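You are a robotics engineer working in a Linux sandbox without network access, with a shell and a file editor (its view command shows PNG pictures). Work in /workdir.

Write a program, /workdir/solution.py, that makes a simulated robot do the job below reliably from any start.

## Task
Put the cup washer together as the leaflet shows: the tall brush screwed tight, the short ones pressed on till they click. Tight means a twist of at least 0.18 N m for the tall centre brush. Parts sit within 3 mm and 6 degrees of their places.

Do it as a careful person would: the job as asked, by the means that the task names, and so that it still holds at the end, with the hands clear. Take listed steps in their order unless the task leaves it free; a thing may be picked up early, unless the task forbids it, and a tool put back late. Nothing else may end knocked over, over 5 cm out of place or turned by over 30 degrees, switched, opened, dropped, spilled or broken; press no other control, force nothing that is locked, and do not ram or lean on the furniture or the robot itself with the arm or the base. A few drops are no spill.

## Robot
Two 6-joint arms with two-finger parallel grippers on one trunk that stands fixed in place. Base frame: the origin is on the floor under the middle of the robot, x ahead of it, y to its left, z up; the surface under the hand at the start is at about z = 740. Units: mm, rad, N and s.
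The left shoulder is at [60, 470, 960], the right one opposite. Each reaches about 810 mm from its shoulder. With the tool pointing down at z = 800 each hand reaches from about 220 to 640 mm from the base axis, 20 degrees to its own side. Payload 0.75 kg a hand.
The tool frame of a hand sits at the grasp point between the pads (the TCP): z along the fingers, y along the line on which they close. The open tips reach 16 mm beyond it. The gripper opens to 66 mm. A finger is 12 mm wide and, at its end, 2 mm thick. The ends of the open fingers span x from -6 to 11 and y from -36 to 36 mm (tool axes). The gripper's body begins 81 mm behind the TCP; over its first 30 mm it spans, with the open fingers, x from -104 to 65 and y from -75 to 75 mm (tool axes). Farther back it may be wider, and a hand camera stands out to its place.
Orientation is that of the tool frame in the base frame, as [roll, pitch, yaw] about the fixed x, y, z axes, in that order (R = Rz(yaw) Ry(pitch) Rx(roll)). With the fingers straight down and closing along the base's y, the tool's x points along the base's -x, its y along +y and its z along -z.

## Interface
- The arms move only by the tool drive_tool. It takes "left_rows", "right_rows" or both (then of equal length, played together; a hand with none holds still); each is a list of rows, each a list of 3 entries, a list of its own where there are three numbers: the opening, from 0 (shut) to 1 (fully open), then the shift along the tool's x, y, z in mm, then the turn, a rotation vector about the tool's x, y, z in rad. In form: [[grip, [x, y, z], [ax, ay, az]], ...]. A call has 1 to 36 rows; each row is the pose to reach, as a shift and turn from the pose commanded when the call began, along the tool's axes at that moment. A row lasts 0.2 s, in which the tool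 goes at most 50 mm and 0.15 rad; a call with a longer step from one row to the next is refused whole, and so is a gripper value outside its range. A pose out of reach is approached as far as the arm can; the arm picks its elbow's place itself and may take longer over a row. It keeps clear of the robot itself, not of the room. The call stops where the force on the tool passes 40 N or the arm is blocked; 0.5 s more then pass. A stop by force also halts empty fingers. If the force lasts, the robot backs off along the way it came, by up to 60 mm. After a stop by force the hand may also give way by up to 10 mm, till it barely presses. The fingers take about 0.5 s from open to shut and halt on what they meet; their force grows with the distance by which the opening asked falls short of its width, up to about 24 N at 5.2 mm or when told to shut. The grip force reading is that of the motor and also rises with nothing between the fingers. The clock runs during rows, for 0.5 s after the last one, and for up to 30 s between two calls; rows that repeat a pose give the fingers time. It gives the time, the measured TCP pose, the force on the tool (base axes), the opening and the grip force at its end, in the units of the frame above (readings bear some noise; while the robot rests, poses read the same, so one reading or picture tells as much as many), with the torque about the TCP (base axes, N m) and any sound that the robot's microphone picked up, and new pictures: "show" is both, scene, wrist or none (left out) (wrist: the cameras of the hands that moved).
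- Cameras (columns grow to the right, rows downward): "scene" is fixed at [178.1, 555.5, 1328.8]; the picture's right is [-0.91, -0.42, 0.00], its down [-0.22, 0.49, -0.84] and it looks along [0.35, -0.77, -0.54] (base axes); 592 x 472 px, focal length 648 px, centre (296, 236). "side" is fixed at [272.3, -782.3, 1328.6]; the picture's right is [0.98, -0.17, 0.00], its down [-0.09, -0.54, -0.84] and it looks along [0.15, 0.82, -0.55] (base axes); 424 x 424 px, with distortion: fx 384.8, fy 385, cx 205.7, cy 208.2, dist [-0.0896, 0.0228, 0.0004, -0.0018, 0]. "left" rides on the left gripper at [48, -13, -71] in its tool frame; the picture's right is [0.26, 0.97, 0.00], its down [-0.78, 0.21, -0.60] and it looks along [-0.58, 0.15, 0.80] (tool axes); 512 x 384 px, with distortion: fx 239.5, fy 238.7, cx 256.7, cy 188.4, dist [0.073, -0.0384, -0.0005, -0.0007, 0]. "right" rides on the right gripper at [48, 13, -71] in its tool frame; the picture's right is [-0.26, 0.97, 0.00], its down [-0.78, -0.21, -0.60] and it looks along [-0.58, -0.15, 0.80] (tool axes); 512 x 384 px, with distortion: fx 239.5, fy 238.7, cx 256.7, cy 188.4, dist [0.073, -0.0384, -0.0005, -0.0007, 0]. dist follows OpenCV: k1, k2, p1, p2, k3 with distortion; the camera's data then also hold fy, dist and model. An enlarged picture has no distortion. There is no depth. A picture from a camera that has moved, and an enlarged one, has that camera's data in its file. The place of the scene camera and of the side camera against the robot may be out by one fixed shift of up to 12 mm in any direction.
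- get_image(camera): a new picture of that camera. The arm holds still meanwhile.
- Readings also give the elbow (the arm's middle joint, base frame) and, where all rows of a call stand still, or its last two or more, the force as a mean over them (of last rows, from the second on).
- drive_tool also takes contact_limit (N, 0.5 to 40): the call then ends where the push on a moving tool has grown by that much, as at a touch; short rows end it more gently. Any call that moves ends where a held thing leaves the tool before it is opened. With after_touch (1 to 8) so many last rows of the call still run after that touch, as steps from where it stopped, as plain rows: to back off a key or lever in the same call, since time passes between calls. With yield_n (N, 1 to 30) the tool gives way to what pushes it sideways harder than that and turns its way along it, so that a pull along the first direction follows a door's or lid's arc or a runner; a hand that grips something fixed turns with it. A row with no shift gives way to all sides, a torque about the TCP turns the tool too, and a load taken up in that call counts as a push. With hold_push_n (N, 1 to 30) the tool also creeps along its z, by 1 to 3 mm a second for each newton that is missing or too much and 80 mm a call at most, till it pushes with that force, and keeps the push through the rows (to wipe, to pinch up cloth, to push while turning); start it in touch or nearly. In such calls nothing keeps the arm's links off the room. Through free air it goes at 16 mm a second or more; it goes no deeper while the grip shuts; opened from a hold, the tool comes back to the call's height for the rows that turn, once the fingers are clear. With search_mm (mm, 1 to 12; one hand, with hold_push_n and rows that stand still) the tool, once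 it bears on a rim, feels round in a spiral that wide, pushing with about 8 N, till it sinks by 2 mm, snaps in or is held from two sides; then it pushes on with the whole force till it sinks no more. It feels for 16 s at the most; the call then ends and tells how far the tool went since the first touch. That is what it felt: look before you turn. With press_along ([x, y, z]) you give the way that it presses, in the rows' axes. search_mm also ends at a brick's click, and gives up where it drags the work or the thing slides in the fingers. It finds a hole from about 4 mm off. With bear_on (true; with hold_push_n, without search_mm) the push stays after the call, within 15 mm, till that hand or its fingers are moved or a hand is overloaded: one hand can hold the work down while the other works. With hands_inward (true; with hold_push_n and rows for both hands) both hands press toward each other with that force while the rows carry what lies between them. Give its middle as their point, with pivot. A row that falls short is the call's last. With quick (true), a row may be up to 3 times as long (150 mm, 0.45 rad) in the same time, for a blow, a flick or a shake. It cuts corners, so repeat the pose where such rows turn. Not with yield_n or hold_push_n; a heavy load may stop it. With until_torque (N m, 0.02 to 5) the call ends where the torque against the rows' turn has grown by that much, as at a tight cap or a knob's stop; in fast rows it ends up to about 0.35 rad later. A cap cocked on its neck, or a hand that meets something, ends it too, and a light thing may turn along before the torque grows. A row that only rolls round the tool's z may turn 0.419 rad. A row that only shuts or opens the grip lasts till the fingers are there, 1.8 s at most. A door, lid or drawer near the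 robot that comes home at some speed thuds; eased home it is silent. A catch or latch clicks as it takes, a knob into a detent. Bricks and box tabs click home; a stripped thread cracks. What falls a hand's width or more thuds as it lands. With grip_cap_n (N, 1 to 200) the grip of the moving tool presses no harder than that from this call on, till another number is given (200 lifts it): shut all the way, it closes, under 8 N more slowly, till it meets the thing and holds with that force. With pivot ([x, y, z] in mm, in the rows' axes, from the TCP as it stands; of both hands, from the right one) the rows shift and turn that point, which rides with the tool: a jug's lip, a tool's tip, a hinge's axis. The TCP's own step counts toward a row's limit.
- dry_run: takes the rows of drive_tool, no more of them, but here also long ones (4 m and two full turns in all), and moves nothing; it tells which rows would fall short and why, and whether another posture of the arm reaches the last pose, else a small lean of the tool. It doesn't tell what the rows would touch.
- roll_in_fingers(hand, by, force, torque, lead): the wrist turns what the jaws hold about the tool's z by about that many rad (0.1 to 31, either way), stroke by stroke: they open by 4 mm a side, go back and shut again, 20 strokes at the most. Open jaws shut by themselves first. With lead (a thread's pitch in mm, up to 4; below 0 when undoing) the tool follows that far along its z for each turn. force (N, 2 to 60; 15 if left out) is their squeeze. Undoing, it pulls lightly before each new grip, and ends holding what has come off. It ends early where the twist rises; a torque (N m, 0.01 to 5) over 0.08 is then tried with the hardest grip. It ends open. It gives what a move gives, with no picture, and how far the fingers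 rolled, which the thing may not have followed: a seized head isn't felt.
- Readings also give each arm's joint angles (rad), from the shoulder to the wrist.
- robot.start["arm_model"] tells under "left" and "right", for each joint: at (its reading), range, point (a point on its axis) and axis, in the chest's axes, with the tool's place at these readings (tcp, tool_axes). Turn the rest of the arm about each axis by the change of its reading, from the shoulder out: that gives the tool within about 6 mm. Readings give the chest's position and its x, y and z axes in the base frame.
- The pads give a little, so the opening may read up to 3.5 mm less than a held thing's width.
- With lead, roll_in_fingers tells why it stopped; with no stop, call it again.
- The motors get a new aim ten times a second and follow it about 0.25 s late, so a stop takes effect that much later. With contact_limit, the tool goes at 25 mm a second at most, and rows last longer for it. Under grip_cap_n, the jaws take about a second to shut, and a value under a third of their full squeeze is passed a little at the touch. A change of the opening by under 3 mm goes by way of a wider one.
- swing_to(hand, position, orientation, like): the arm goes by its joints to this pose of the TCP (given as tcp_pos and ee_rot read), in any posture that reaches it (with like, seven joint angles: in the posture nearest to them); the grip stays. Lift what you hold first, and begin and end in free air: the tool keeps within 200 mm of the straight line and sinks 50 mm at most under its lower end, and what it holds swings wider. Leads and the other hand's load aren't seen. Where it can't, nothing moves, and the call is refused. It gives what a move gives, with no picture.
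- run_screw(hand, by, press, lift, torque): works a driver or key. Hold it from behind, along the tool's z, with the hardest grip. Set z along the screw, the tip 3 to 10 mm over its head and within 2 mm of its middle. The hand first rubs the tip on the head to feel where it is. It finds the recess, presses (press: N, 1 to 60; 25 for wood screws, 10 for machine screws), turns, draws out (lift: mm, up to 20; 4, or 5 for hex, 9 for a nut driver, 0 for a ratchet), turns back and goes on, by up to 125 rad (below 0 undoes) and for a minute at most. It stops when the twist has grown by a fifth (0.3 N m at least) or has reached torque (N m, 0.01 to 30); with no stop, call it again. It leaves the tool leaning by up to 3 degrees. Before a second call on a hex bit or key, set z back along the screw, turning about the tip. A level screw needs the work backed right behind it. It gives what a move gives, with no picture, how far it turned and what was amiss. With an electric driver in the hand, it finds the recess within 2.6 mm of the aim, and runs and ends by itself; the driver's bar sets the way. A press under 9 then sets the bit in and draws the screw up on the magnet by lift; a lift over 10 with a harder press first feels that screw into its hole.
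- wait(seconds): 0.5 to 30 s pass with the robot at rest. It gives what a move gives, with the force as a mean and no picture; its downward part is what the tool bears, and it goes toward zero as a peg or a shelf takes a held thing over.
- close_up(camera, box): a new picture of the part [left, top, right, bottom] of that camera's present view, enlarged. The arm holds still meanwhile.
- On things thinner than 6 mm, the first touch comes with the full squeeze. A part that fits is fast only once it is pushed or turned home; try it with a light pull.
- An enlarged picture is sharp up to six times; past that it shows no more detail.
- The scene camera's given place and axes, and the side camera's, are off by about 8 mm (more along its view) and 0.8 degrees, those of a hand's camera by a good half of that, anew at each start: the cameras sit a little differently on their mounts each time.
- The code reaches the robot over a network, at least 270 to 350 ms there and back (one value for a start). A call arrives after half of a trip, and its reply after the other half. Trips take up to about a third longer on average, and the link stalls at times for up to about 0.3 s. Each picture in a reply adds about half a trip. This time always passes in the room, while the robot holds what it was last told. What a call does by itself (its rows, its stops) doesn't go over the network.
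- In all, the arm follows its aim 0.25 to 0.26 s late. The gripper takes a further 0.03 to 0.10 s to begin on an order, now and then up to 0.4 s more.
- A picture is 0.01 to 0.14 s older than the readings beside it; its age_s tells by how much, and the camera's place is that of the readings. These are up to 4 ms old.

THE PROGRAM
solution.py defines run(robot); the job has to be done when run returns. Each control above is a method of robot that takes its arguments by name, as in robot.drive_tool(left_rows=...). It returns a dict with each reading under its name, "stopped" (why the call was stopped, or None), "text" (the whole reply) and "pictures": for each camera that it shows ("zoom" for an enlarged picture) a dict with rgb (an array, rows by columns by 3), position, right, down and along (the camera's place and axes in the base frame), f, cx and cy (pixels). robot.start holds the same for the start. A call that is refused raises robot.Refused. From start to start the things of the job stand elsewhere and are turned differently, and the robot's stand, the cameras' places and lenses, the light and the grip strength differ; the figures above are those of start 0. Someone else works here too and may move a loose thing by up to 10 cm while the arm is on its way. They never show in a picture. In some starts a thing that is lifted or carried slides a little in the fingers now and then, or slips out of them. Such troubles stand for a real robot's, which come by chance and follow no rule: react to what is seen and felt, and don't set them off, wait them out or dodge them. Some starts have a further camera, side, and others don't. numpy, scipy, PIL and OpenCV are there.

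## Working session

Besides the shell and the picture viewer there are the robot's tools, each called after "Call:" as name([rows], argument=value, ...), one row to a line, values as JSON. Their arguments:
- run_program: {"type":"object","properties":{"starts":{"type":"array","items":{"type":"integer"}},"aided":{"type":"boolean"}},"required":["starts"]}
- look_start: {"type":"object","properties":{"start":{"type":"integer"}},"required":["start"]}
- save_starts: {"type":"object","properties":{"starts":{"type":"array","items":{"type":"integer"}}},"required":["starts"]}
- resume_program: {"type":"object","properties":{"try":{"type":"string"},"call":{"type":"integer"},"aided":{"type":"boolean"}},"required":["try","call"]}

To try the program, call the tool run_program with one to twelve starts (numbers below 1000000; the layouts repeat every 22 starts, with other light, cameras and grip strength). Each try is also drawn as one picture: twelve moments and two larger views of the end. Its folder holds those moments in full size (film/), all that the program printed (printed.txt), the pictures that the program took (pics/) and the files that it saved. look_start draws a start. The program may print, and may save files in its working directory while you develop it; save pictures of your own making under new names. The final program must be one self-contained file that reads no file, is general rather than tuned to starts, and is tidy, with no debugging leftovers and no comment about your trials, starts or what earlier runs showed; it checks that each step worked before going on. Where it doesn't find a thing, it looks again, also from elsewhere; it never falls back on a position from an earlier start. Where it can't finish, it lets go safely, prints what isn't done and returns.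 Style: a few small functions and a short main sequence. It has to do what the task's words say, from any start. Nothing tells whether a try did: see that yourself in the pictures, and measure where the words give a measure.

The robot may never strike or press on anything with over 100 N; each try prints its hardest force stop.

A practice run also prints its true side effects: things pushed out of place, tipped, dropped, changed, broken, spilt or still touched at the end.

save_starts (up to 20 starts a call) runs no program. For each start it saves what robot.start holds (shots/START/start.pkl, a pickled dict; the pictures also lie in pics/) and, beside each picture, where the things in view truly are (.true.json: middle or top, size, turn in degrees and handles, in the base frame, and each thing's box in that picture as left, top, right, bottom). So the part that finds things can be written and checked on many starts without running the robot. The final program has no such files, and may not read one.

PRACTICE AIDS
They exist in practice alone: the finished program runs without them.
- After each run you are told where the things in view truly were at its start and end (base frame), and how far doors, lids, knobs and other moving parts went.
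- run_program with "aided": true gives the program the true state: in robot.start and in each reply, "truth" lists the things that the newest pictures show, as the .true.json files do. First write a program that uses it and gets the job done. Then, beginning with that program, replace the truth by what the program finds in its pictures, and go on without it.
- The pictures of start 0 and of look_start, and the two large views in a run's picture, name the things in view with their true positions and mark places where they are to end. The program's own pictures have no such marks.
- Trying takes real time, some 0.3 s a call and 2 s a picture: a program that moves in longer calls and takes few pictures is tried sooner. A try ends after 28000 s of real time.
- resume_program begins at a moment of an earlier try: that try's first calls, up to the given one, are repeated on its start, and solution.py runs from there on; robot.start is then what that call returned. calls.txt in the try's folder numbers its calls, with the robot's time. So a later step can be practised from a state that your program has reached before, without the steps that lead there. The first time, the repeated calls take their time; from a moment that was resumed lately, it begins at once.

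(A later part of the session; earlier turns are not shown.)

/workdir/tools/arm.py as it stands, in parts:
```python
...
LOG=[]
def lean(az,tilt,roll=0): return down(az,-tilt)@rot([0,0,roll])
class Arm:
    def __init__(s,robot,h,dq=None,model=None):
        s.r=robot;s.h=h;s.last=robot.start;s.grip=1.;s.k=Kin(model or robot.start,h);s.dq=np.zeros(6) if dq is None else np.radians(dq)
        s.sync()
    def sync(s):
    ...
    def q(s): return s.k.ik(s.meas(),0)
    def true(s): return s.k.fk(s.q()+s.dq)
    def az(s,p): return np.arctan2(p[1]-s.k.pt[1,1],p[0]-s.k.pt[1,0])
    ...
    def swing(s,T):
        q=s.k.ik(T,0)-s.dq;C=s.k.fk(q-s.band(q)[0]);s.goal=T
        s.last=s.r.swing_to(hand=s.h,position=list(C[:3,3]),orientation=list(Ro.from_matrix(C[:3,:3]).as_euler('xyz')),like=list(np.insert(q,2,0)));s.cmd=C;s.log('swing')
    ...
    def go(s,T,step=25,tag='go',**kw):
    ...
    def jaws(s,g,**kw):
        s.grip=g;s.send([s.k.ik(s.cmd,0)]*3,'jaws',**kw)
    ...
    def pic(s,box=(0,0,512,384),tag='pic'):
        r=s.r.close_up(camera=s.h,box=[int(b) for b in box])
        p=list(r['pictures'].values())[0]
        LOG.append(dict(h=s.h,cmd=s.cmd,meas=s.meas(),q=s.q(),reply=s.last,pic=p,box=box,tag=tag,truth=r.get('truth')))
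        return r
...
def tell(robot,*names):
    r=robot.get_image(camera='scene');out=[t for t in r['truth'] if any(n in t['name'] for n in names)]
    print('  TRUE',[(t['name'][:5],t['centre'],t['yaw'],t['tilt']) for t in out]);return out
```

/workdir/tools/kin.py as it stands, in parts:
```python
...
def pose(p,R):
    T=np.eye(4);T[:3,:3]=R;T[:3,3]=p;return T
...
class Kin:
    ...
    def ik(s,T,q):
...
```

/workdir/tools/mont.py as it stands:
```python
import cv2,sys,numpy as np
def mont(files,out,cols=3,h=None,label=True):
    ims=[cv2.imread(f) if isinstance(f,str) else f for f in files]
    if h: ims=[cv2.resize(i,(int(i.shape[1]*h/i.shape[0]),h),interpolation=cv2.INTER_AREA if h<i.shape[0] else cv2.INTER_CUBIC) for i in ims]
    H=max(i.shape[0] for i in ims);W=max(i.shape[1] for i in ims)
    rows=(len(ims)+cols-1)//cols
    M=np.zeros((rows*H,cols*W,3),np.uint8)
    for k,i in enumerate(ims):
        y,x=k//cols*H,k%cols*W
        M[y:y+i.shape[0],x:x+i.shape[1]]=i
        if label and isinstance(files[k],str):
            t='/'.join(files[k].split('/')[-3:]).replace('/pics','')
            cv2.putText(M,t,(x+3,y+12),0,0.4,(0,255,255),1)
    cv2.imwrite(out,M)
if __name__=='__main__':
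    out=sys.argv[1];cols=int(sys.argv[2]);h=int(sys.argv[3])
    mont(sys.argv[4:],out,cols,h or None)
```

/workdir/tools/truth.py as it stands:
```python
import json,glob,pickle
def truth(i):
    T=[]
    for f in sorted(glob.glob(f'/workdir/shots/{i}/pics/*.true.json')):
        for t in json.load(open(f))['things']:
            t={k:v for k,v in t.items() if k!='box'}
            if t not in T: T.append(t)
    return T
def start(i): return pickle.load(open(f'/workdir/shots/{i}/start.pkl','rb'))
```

View /workdir/tmp/a.png

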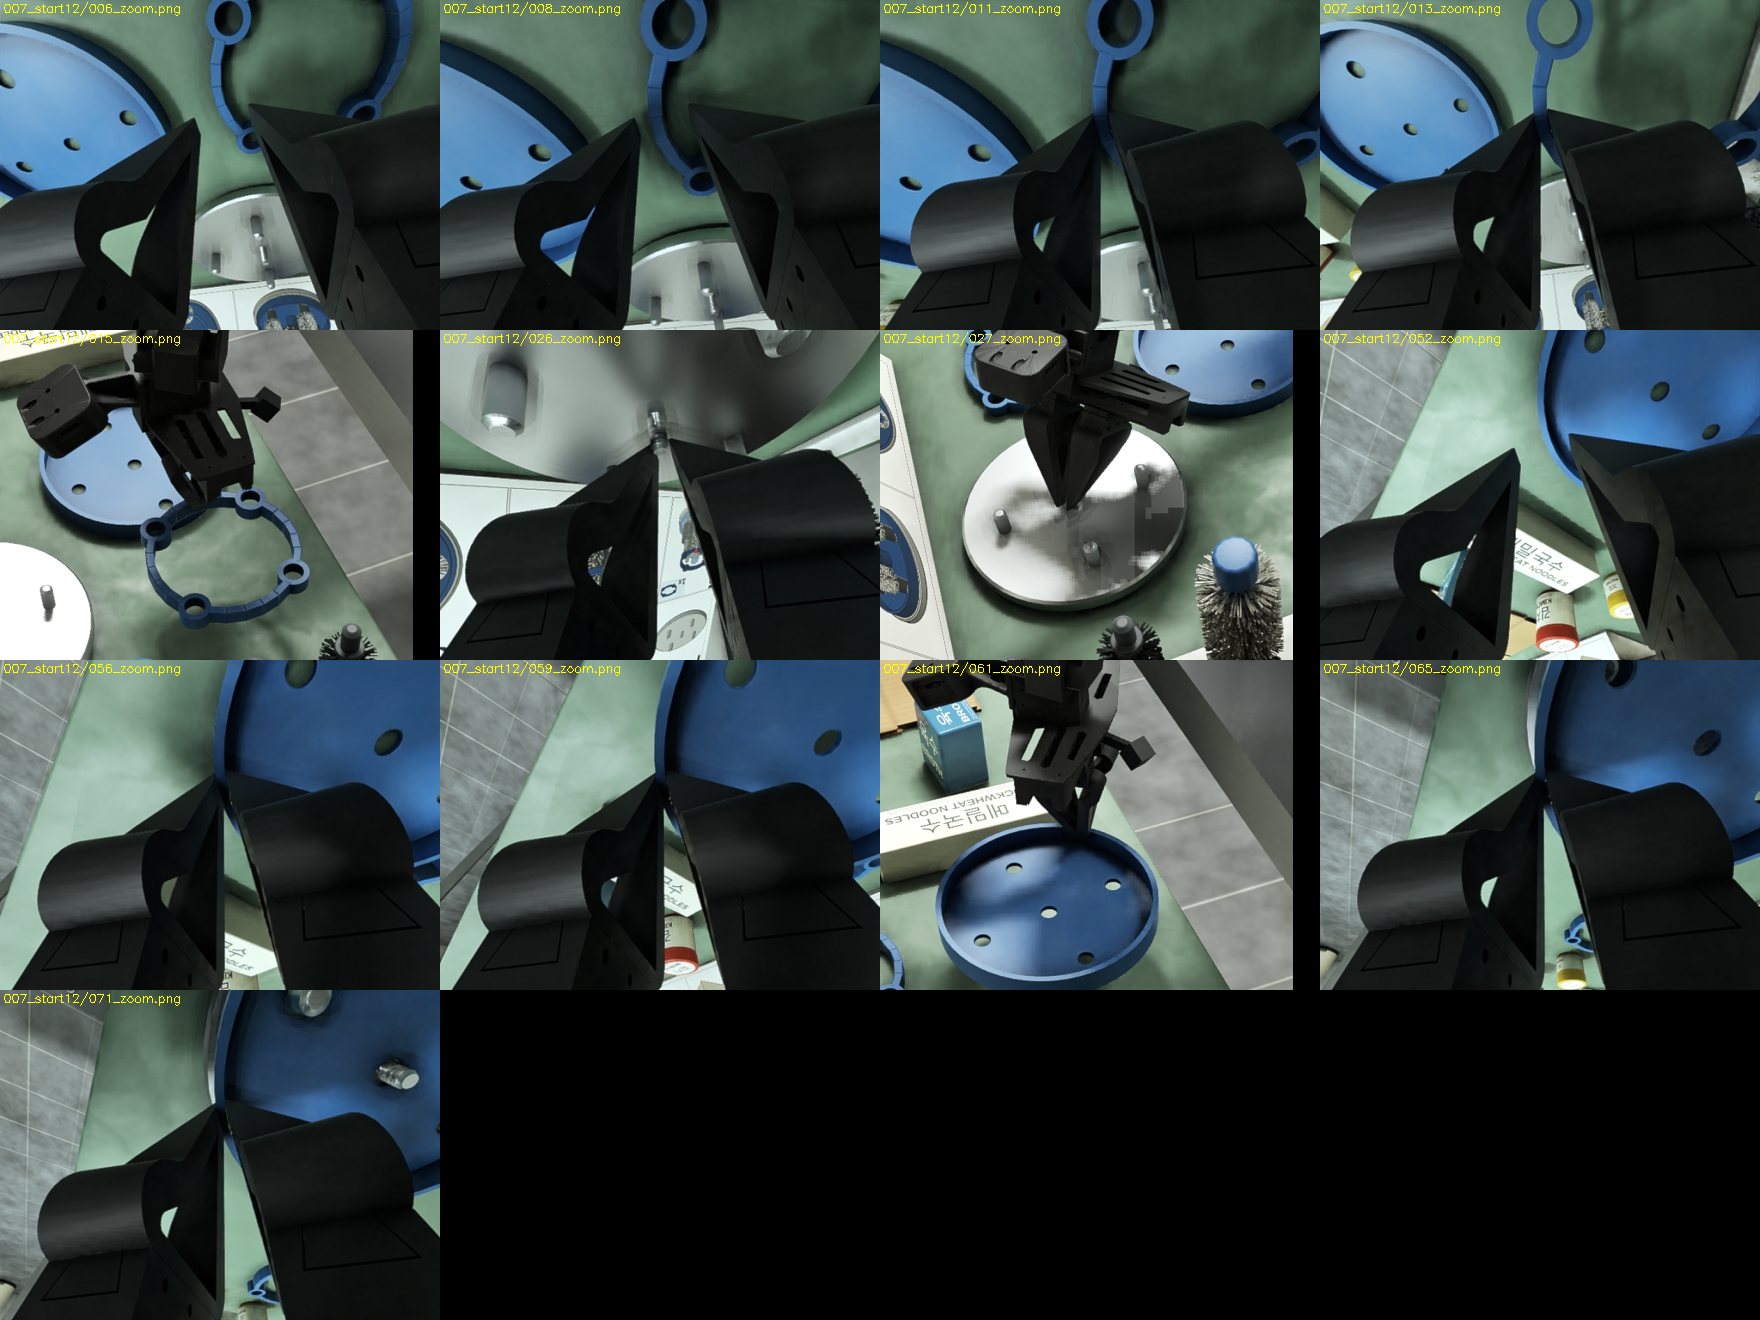

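```bash
cd /workdir
cat > solution.py <<'EOF'
import sys
sys.path.insert(0,'/workdir/tools')
from arm import *
import truth
Z=np.array([0,0,1.])
def d(a): return np.array([np.cos(a),np.sin(a),0])
def run(robot):
    sys.stdout=open('out.txt','w',buffering=1)
    S=truth.start(12)
    L=Arm(robot,'left',[-.21,.83,-.3,0,.67,-1.65],S);R=Arm(robot,'right',[1.43,1.5,-1.65,-4.82,1.7,-2.17],S)
    F=np.array([376,34,740.])
    R.go(pose([330,-110,850],lean(1.15,.15)));R.jaws(1);R.pic()
    L.jaws(.75)
    p=np.array([460,160,892.]);O=lean(L.az(p),0)
    L.swing(pose(p+80*Z,O));L.go(pose(p+30*Z,O));L.pic();L.go(pose(p,O),step=6);L.jaws(0);L.pic();L.go(pose(p+45*Z,O),step=5);tell(robot,'tall');L.pic()
    p=F+(144+33)*Z;O=lean(L.az(p),0,-2.)
    L.go(pose(p+20*Z,O));L.go(pose(p+6*Z,O));t=tell(robot,'tall')[0];R.pic();R.pic([170,40,340,170])
    p[:2]+=F[:2]-t['centre'][:2];L.go(pose(p+4*Z,O));tell(robot,'tall')
    for z in (0,-3,-6,-9,-12):
        L.go(pose(p+z*Z,O),step=2);tell(robot,'tall')
        if L.true()[2,3]-L.goal[2,3]>3: break
    R.pic([170,40,340,170])
    for stroke in range(5):
        for roll in np.arange(-1,2.1,1):
            T=pose([*p[:2],L.true()[2,3]-3],lean(L.az(p),0,roll));L.go(T)
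            print('   lag',round(1000*(L.k.ik(L.cmd,0)-L.q())[5]),end='');tell(robot,'tall','foot')
            if abs(L.last['left_wrist_torque'][2])>.25: break
        R.pic([170,40,340,170])
        if abs(L.last['left_wrist_torque'][2])>.25: break
        L.jaws(.6);L.go(pose([*p[:2],L.true()[2,3]],O));L.jaws(0)
    L.jaws(.7);L.go(pose(p+50*Z,L.true()[:3,:3]));tell(robot,'tall','foot')
    pickle.dump((robot.start,LOG),open('log.pkl','wb'))
EOF
```

```text
(no output)
```

Call:
resume_program(try="007_start12", call=62, aided=true)

```text
start 12: the program crashed; ended at 103 s after 4 calls; force stops 0; side effects: none; picture: runs/008_start12/film.png
truly, at the start (base frame, mm): cup washer foot middle [535.0, -15.0, 759.0], turned -90.0 degrees; splash pan middle [368.0, -139.0, 749.0], turned -81.0 degrees; tie ring middle [358.0, 35.0, 746.0], turned -45.0 degrees; tall centre brush middle [460.0, 160.0, 821.0], turned 90.0 degrees; short side brush middle [318.0, 160.0, 806.0], turned 90.0 degrees; short side brush middle [386.0, 160.0, 806.0], turned 90.0 degrees; short side brush middle [534.0, 160.0, 806.0], turned 90.0 degrees; short side brush middle [602.0, 160.0, 806.0], turned 90.0 degrees; noodle box middle [385.0, -300.0, 757.0], turned -2.0 degrees; brush rack middle [460.0, 160.0, 750.0], turned -90.0 degrees; mustard tub middle [535.0, -300.0, 760.0], turned -90.0 degrees; broth pack middle [365.0, -395.0, 772.0], turned -84.0 degrees; kimchi jar middle [500.0, -390.0, 770.0], turned -90.0 degrees; cup washer leaflet middle [741.0, -25.0, 873.0], turned -91.0 degrees
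truly, at the end (base frame, mm): cup washer foot middle [376.0, 34.0, 759.0], turned -91.0 degrees; splash pan middle [376.0, 34.0, 765.0], turned -91.0 degrees; tie ring middle [528.0, -189.0, 746.0], turned -45.0 degrees; tall centre brush middle [460.0, 160.0, 821.0], turned 90.0 degrees; short side brush middle [318.0, 160.0, 806.0], turned 90.0 degrees; short side brush middle [386.0, 160.0, 806.0], turned 90.0 degrees; short side brush middle [534.0, 160.0, 806.0], turned 90.0 degrees; short side brush middle [602.0, 160.0, 806.0], turned 90.0 degrees; noodle box middle [385.0, -300.0, 757.0], turned -2.0 degrees; mustard tub middle [535.0, -300.0, 760.0], turned -90.0 degrees; broth pack middle [365.0, -395.0, 772.0], turned -84.0 degrees; brush rack middle [460.0, 160.0, 750.0], turned -90.0 degrees; kimchi jar middle [500.0, -390.0, 770.0], turned -90.0 degrees; cup washer leaflet middle [741.0, -25.0, 873.0], turned -91.0 degrees; brown carton left bottom flap middle [360.0, -540.0, 748.0], turned to 0.0 degrees (shut 90.0, open 0.0)
truly, parts that move: brown carton left top flap turns from 90 (shut) to 0 (open) degrees: 0 at the start, 0 to 0 on the way, 0 at the end; brown carton left wall turns from 90 (shut) to 0 (open) degrees: 2 at the start, 2 to 2 on the way, 2 at the end; brown carton front top flap turns from 90 (shut) to 0 (open) degrees: 0 at the start, 0 to 0 on the way, 0 at the end; brown carton left bottom flap turns from 90 (shut) to 0 (open) degrees: 0 at the start, 0 to 0 on the way, 0 at the end; brown carton front bottom flap turns from 90 (shut) to 0 (open) degrees: 0 at the start, 0 to 0 on the way, 0 at the end
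Traceback (most recent call last):
  File "solution.py", line 13, in run
    L.jaws(.75)
    ~~~~~~^^^^^
  File "/workdir/tools/arm.py", line 45, in jaws
    s.grip=g;s.send([s.k.ik(s.cmd,0)]*3,'jaws',**kw)
             ~~~~~~^^^^^^^^^^^^^^^^^^^^^^^^^^^^^^^^^
  File "/workdir/tools/arm.py", line 27, in send
    s.log(tag)
    ~~~~~^^^^^
  File "/workdir/tools/arm.py", line 47, in log
    L=s.last;T=s.true();G=s.goal
                          ^^^^^^
AttributeError: 'Arm' object has no attribute 'goal'
```

```bash
cd /workdir; D=$(ls -d runs/* | tail -1); echo $D; cut -c1-150 $D/out.txt
```

```text
runs/008_start12
r 99.6 go [ 330.9 -108.2  850.8] err [0.9 1.8 0.8] [ 0.4 -0.1 -0.3] F [1.6, 0.5, -0.4] 0.0 65.9
r 101.1 jaws [ 331.  -108.2  850.9] err [1.  1.8 0.9] [ 0.4 -0.1 -0.3] F [1.8, 1.3, -0.7] 0.01 65.9
```

```bash
cd /workdir; sed -i 's/^        s.sync()$/        s.sync();s.goal=s.true()/' tools/arm.py
```

```text
(no output)
```

Call:
resume_program(try="007_start12", call=62, aided=true)

```text
start 12: the program ran to its end; ended at 149 s after 37 calls; force stops 0; side effects: none; picture: runs/009_start12/film.png
truly, at the start (base frame, mm): cup washer foot middle [535.0, -15.0, 759.0], turned -90.0 degrees; splash pan middle [368.0, -139.0, 749.0], turned -81.0 degrees; tie ring middle [358.0, 35.0, 746.0], turned -45.0 degrees; tall centre brush middle [460.0, 160.0, 821.0], turned 90.0 degrees; short side brush middle [318.0, 160.0, 806.0], turned 90.0 degrees; short side brush middle [386.0, 160.0, 806.0], turned 90.0 degrees; short side brush middle [534.0, 160.0, 806.0], turned 90.0 degrees; short side brush middle [602.0, 160.0, 806.0], turned 90.0 degrees; noodle box middle [385.0, -300.0, 757.0], turned -2.0 degrees; brush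 rack middle [460.0, 160.0, 750.0], turned -90.0 degrees; mustard tub middle [535.0, -300.0, 760.0], turned -90.0 degrees; broth pack middle [365.0, -395.0, 772.0], turned -84.0 degrees; kimchi jar middle [500.0, -390.0, 770.0], turned -90.0 degrees; cup washer leaflet middle [741.0, -25.0, 873.0], turned -91.0 degrees
truly, at the end (base frame, mm): cup washer foot middle [375.0, 35.0, 759.0], turned -91.0 degrees; splash pan middle [376.0, 34.0, 765.0], turned -91.0 degrees; tie ring middle [528.0, -189.0, 746.0], turned -45.0 degrees; tall centre brush middle [375.0, 35.0, 837.0], turned 137.0 degrees; short side brush middle [318.0, 160.0, 806.0], turned 90.0 degrees; short side brush middle [386.0, 160.0, 806.0], turned 90.0 degrees; short side brush middle [534.0, 160.0, 806.0], turned 90.0 degrees; short side brush middle [602.0, 160.0, 806.0], turned 90.0 degrees; noodle box middle [385.0, -300.0, 757.0], turned -2.0 degrees; brush rack middle [460.0, 160.0, 750.0], turned -90.0 degrees; mustard tub middle [535.0, -300.0, 760.0], turned -90.0 degrees; broth pack middle [365.0, -395.0, 772.0], turned -84.0 degrees; kimchi jar middle [500.0, -390.0, 770.0], turned -90.0 degrees; cup washer leaflet middle [741.0, -25.0, 873.0], turned -91.0 degrees; brown carton left bottom flap middle [360.0, -540.0, 748.0], turned to 0.0 degrees (shut 90.0, open 0.0)
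truly, parts that move: brown carton left bottom flap turns from 90 (shut) to 0 (open) degrees: 0 at the start, 0 to 0 on the way, 0 at the end
```

```bash
cd /workdir; D=$(ls -d runs/* | tail -1); echo $D; cut -c1-150 $D/out.txt; tail -1 $D/calls.txt
```

```text
runs/009_start12
r 99.6 go [ 330.9 -108.2  850.8] err [0.9 1.8 0.8] [ 0.4 -0.1 -0.3] F [1.6, 0.5, -0.4] 0.0 65.9
r 101.1 jaws [ 331.  -108.2  850.9] err [1.  1.8 0.9] [ 0.4 -0.1 -0.3] F [1.8, 1.3, -0.7] 0.01 65.9
l 103.1 jaws [ 300.4  399.9 1060.7] err [-0.1 -0.   0.1] [ 0. -0.  0.] F [2.4, -2.2, 1.3] 0.04 50.0
l 105.1 swing [458.4 163.1 979.9] err [-1.6  3.1  7.9] [-0.4 -0.4  0.7] F [-14.5, 11.4, -4.5] 0.02 50.0
l 107.2 go [461.3 160.6 923.9] err [1.3 0.6 1.9] [-0.2 -0.3  0.2] F [0.6, -0.2, -0.5] -0.01 50.0
l 110.5 go [460.5 159.8 891.1] err [ 0.5 -0.2 -0.9] [ 0.1  0.  -0.2] F [1.6, -1.1, -1.6] 0.0 50.0
l 112.0 jaws [460.6 159.9 891.3] err [ 0.6 -0.1 -0.7] [ 0.1 -0.  -0.2] F [3.1, -2.1, -0.8] -0.02 26.3
l 116.0 go [459.6 160.4 935.2] err [-0.4  0.4 -1.8] [0.2 0.1 0.3] F [-6.6, 5.0, -4.9] -0.02 26.3
  TRUE [('tall ', [459.0, 161.0, 866.0], 90.0, 0)]
l 122.4 go [376.   33.5 935.2] err [-0.  -0.5 -1.8] [ 0.3 -0.1  0. ] F [10.1, -15.6, 3.7] -0.05 26.3
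l 124.0 go [375.9  33.4 924.8] err [-0.1 -0.6  1.8] [-0.1 -0.1  0.1] F [4.6, -8.4, 1.4] 0.0 26.3
  TRUE [('tall ', [376.0, 33.0, 854.0], -172.0, 1)]
l 127.5 go [375.7  34.8 918.9] err [-0.3 -0.2 -2.1] [0.1 0.  0.2] F [-0.8, 0.9, -3.9] -0.01 26.3
  TRUE [('tall ', [376.0, 35.0, 849.0], -172.0, 0)]
l 129.5 go [376.3  34.8 917.8] err [ 0.3 -0.2  0.8] [-0.  -0.1  0.2] F [-0.5, -0.1, -2.7] 0.02 26.3
  TRUE [('tall ', [377.0, 34.0, 847.0], -171.0, 1)]
l 131.9 go [375.4  35.5 914.7] err [-0.6  0.5  0.7] [0.1 0.1 0.2] F [-1.8, 4.8, -2.7] 0.01 26.3
  TRUE [('tall ', [376.0, 35.0, 844.0], -171.0, 0)]
l 134.2 go [375.7  35.2 912.9] err [-0.3  0.2  1.9] [ 0.1 -0.   0.2] F [0.6, -2.8, 0.1] -0.01 26.3
  TRUE [('tall ', [376.0, 35.0, 843.0], -171.0, 0)]
l 136.7 go [376.1  35.  910.5] err [0.1 0.  2.5] [-0.1  0.1  0.3] F [-9.8, 13.4, -4.7] -0.01 26.3
  TRUE [('tall ', [376.0, 35.0, 840.0], -171.0, 0)]
l 139.3 go [376.4  34.8 909.2] err [ 0.4 -0.2  4.2] [-0.1 -0.1  0.2] F [7.9, -10.3, 8.4] -0.05 26.3
  TRUE [('tall ', [376.0, 34.0, 838.0], -171.0, 0)]
l 144.2 go [380.5  37.1 909.1] err [4.5 2.1 2.9] [-0.9  0.4  5.7] F [9.2, -8.6, 5.5] 1.15 26.1
   lag -81  TRUE [('cup w', [376.0, 35.0, 761.0], -91.0, 2), ('tall ', [378.0, 36.0, 839.0], 137.0, 2)]
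l 146.7 jaws [383.9  38.  909.4] err [7.9 3.  3.2] [-0.7 -0.7  3.3] F [13.7, -10.9, 3.3] 0.59 45.9
l 148.8 go [374.8  35.1 967.4] err [-1.2  0.1  0.4] [-0.1 -0.1  0.1] F [-8.6, 12.7, -5.9] -0.01 45.9
  TRUE [('cup w', [375.0, 35.0, 759.0], -91.0, 0), ('tall ', [375.0, 35.0, 837.0], 137.0, 0)]
99 149.1 s get_image
```

```bash
cd /workdir; D=runs/009_start12; python tools/mont.py tmp/a.png 4 330 $(ls $D/pics/*zoom.png | tail -8); sed -n '78,99p' $D/calls.txt | tr '\n' ';'; python - <<'EOF'
import pickle
s,L=pickle.load(open('/workdir/runs/009_start12/log.pkl','rb'))
for e in L[-7:]:
    r=e['reply'];print(r['t'],e['tag'],r['left_wrist_torque'],r['left_finger_force'],[t for t in (e.get('truth') or []) if 'tall' in t['name'] or 'pan' in t['name']])
EOF
```

```text
78 124.5 s get_image;79 124.9 s close_up;80 125.4 s close_up;81 127.5 s drive_tool;82 127.8 s get_image;83 129.5 s drive_tool;84 129.9 s get_image;85 131.9 s drive_tool;86 132.3 s get_image;87 134.2 s drive_tool;88 134.6 s get_image;89 136.7 s drive_tool;90 137.1 s get_image;91 139.3 s drive_tool;92 139.7 s get_image;93 140.2 s close_up;94 144.2 s drive_tool;95 144.6 s get_image;96 145.1 s close_up;97 146.7 s drive_tool;98 148.8 s drive_tool;99 149.1 s get_image;136.7 go [-0.59, 0.07, -0.01] 31.5 []
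139.3 go [-0.07, 0.52, -0.05] 31.5 []
101.1 pic [-0.01, 0.01, 0.01] 0.0 [{'name': 'splash pan', 'centre': [376.0, 34.0, 765.0], 'size': [160.0, 160.0, 18.0], 'yaw': -91.0, 'tilt': 0, 'foot_top_z': [756.0, 774.0]}, {'name': 'tall centre brush', 'centre': [376.0, 34.0, 838.0], 'size': [53.0, 52.0, 147.0], 'yaw': -171.0, 'tilt': 0, 'foot_top_z': [764.0, 912.0]}]
144.2 go [-0.47, 1.47, 1.15] 31.2 []
101.1 pic [-0.01, 0.01, 0.01] 0.0 [{'name': 'splash pan', 'centre': [377.0, 35.0, 767.0], 'size': [160.0, 160.0, 18.0], 'yaw': -91.0, 'tilt': 2, 'foot_top_z': [755.0, 779.0]}, {'name': 'tall centre brush', 'centre': [378.0, 36.0, 839.0], 'size': [53.0, 52.0, 147.0], 'yaw': 137.0, 'tilt': 2, 'foot_top_z': [765.0, 913.0]}]
146.7 jaws [0.15, 0.73, 0.59] 0.2 []
148.8 go [-0.14, -0.12, -0.01] 0.0 []
```

View /workdir/tmp/a.png

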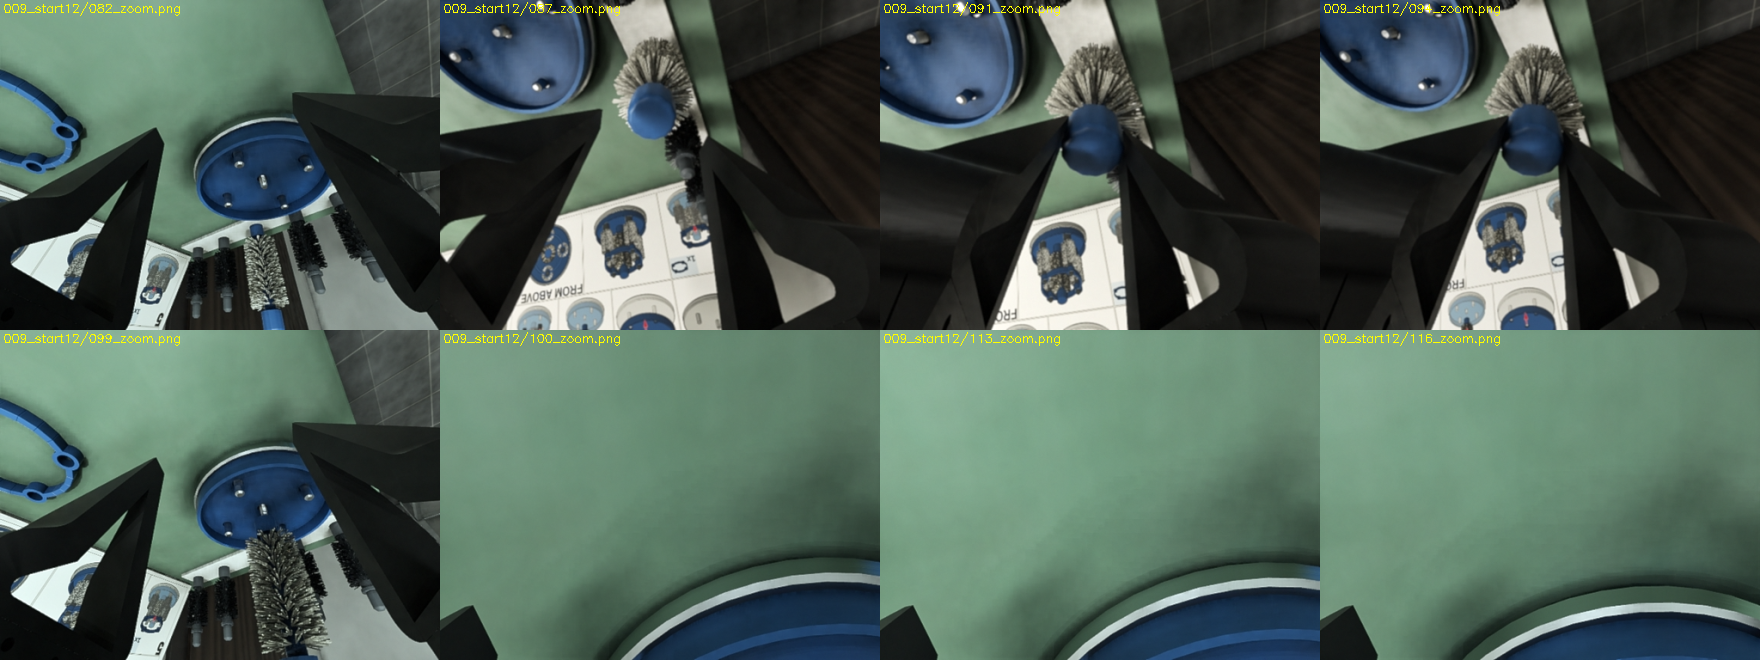

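```bash
cd /workdir
python - <<'EOF'
s=open('solution.py').read()
s=s.replace("pose([330,-110,850],lean(1.15,.15))","pose([280,-210,860],lean(1.15,.4))").replace("[170,40,340,170]","[200,110,370,240]")
open('solution.py','w').write(s)
EOF
```

```text
(no output)
```

Call:
resume_program(try="007_start12", call=62, aided=true)

```text
start 12: the program crashed; ended at 158 s after 38 calls; force stops 0; side effects: washer tall is still touched; picture: runs/010_start12/film.png
truly, at the start (base frame, mm): cup washer foot middle [535.0, -15.0, 759.0], turned -90.0 degrees; splash pan middle [368.0, -139.0, 749.0], turned -81.0 degrees; tie ring middle [358.0, 35.0, 746.0], turned -45.0 degrees; tall centre brush middle [460.0, 160.0, 821.0], turned 90.0 degrees; short side brush middle [318.0, 160.0, 806.0], turned 90.0 degrees; short side brush middle [386.0, 160.0, 806.0], turned 90.0 degrees; short side brush middle [534.0, 160.0, 806.0], turned 90.0 degrees; short side brush middle [602.0, 160.0, 806.0], turned 90.0 degrees; noodle box middle [385.0, -300.0, 757.0], turned -2.0 degrees; brush rack middle [460.0, 160.0, 750.0], turned -90.0 degrees; mustard tub middle [535.0, -300.0, 760.0], turned -90.0 degrees; broth pack middle [365.0, -395.0, 772.0], turned -84.0 degrees; kimchi jar middle [500.0, -390.0, 770.0], turned -90.0 degrees; cup washer leaflet middle [741.0, -25.0, 873.0], turned -91.0 degrees
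truly, at the end (base frame, mm): cup washer foot middle [375.0, 34.0, 759.0], turned -91.0 degrees; splash pan middle [375.0, 34.0, 765.0], turned -91.0 degrees; tie ring middle [528.0, -189.0, 746.0], turned -45.0 degrees; tall centre brush middle [375.0, 34.0, 837.0], turned -41.0 degrees; short side brush middle [318.0, 160.0, 806.0], turned 90.0 degrees; short side brush middle [386.0, 160.0, 806.0], turned 90.0 degrees; short side brush middle [534.0, 160.0, 806.0], turned 90.0 degrees; short side brush middle [602.0, 160.0, 806.0], turned 90.0 degrees; noodle box middle [385.0, -300.0, 757.0], turned -2.0 degrees; broth pack middle [365.0, -395.0, 772.0], turned -84.0 degrees; brush rack middle [460.0, 160.0, 750.0], turned -90.0 degrees; mustard tub middle [535.0, -300.0, 760.0], turned -90.0 degrees; kimchi jar middle [500.0, -390.0, 770.0], turned -90.0 degrees; brown carton left bottom flap middle [360.0, -540.0, 748.0], turned to 0.0 degrees (shut 90.0, open 0.0); cup washer leaflet middle [741.0, -25.0, 873.0], turned -91.0 degrees; brown carton left wall middle [450.0, -540.0, 748.0], turned to 2.0 degrees (shut 90.0, open 0.0)
truly, parts that move: brown carton left bottom flap turns from 90 (shut) to 0 (open) degrees: 0 at the start, 0 to 0 on the way, 0 at the end; brown carton left wall turns from 90 (shut) to 0 (open) degrees: 2 at the start, 2 to 2 on the way, 2 at the end; brown carton front bottom flap turns from 90 (shut) to 0 (open) degrees: 0 at the start, 0 to 0 on the way, 0 at the end
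Traceback (most recent call last):
  File "solution.py", line 25, in run
    T=pose([*p[:2],L.true()[2,3]-3],lean(L.az(p),0,roll));L.go(T)
                                                          ~~~~^^^
  File "/workdir/tools/arm.py", line 38, in go
    s.send(C+[C[-1],b-mid],tag,**kw)
    ~~~~~~^^^^^^^^^^^^^^^^^^^^^^^^^^
  File "/workdir/tools/arm.py", line 25, in send
    s.last=s.r.drive_tool(**{s.h+'_rows':[[s.grip,list(x[:3]),list(x[3:])] for x in X]},**kw);s.cmd=Ts[-1]
           ~~~~~~~~~~~~~~^^^^^^^^^^^^^^^^^^^^^^^^^^^^^^^^^^^^^^^^^^^^^^^^^^^^^^^^^^^^^^^^^^^^
Refused: row 1 steps farther than a row can; nothing moved
```

```bash
cd /workdir; D=$(ls -d runs/* | tail -1); echo $D; cut -c1-150 $D/out.txt | tail -n +19; tail -1 $D/calls.txt; python tools/mont.py tmp/a.png 4 300 $(ls $D/pics/*zoom.png | tail -4)
```

```text
runs/010_start12
l 136.6 go [375.8  35.7 914. ] err [-0.2 -0.3 -0.7] [-0.2 -0.1  0.3] F [-3.6, 4.2, -3.6] 0.01 26.2
   lag -3  TRUE [('cup w', [376.0, 34.0, 759.0], -91.0, 0), ('tall ', [375.0, 36.0, 842.0], 131.0, 1)]
l 140.9 go [375.2  32.7 909.3] err [-0.8 -3.3 -1.7] [-0.5 -0.1  0. ] F [9.4, -15.4, 0.3] 0.07 26.2
   lag -1  TRUE [('cup w', [375.0, 34.0, 759.0], -91.0, 0), ('tall ', [375.0, 34.0, 837.0], 74.0, 0)]
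l 145.2 go [373.5  32.3 909.3] err [-2.5 -3.7  3. ] [-1.  0.  0.] F [3.3, -5.3, -0.4] 0.04 26.2
   lag -2  TRUE [('cup w', [375.0, 34.0, 759.0], -91.0, 0), ('tall ', [375.0, 34.0, 837.0], 17.0, 0)]
l 149.6 go [372.8  33.3 909. ] err [-3.2 -2.7  2.7] [-0.5  0.3  0.1] F [1.0, -5.5, 2.6] 0.0 26.2
   lag -4  TRUE [('cup w', [375.0, 34.0, 759.0], -91.0, 0), ('tall ', [375.0, 34.0, 837.0], -41.0, 0)]
l 152.0 jaws [374.3  34.4 909. ] err [-1.7 -1.6  2.7] [-0.4 -0.1  0.1] F [-1.2, 1.1, -0.3] 0.05 40.2
l 155.7 go [375.7  35.9 907.4] err [-0.3 -0.1 -1.6] [ 0.1 -0.2 68.6] F [-1.3, 3.5, 1.8] 0.04 40.2 left hand out of reach, approached as far as the arm
l 157.1 jaws [373.4  34.2 907.2] err [-2.6 -1.8 -1.8] [ 0.  -0.  68.4] F [-4.8, 5.1, 1.3] 0.01 26.3
99 157.1 s drive_tool
```

View /workdir/tmp/a.png

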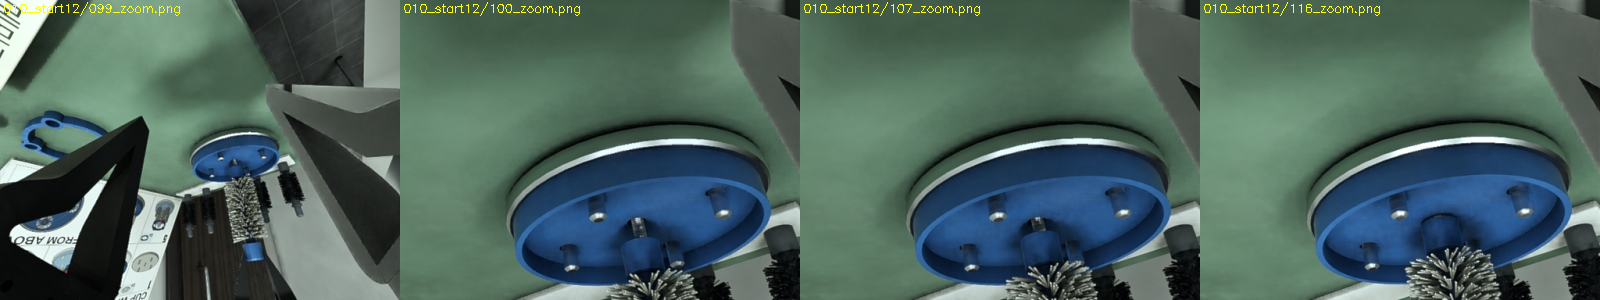

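```bash
cd /workdir && ls tools runs tmp && wc -l tools/*.py solution.py
```

```text
runs:
002_start0
003_start0
004_start12
004_start2
004_start5
005_start12
006_start12
007_start12
008_start12
009_start12
010_start12

tmp:
a.png
b.png
cal1.pkl
cal1.py
cal2.py
sysid.pkl
sysid.py
sysid2.py
sysid3.py
t1.py

tools:
__pycache__
arm.py
dimfit.py
kin.py
mont.py
plot.py
truth.py
vis.py
   62 tools/arm.py
   18 tools/dimfit.py
   45 tools/kin.py
   17 tools/mont.py
   18 tools/plot.py
    9 tools/truth.py
  145 tools/vis.py
   32 solution.py
  346 total
```

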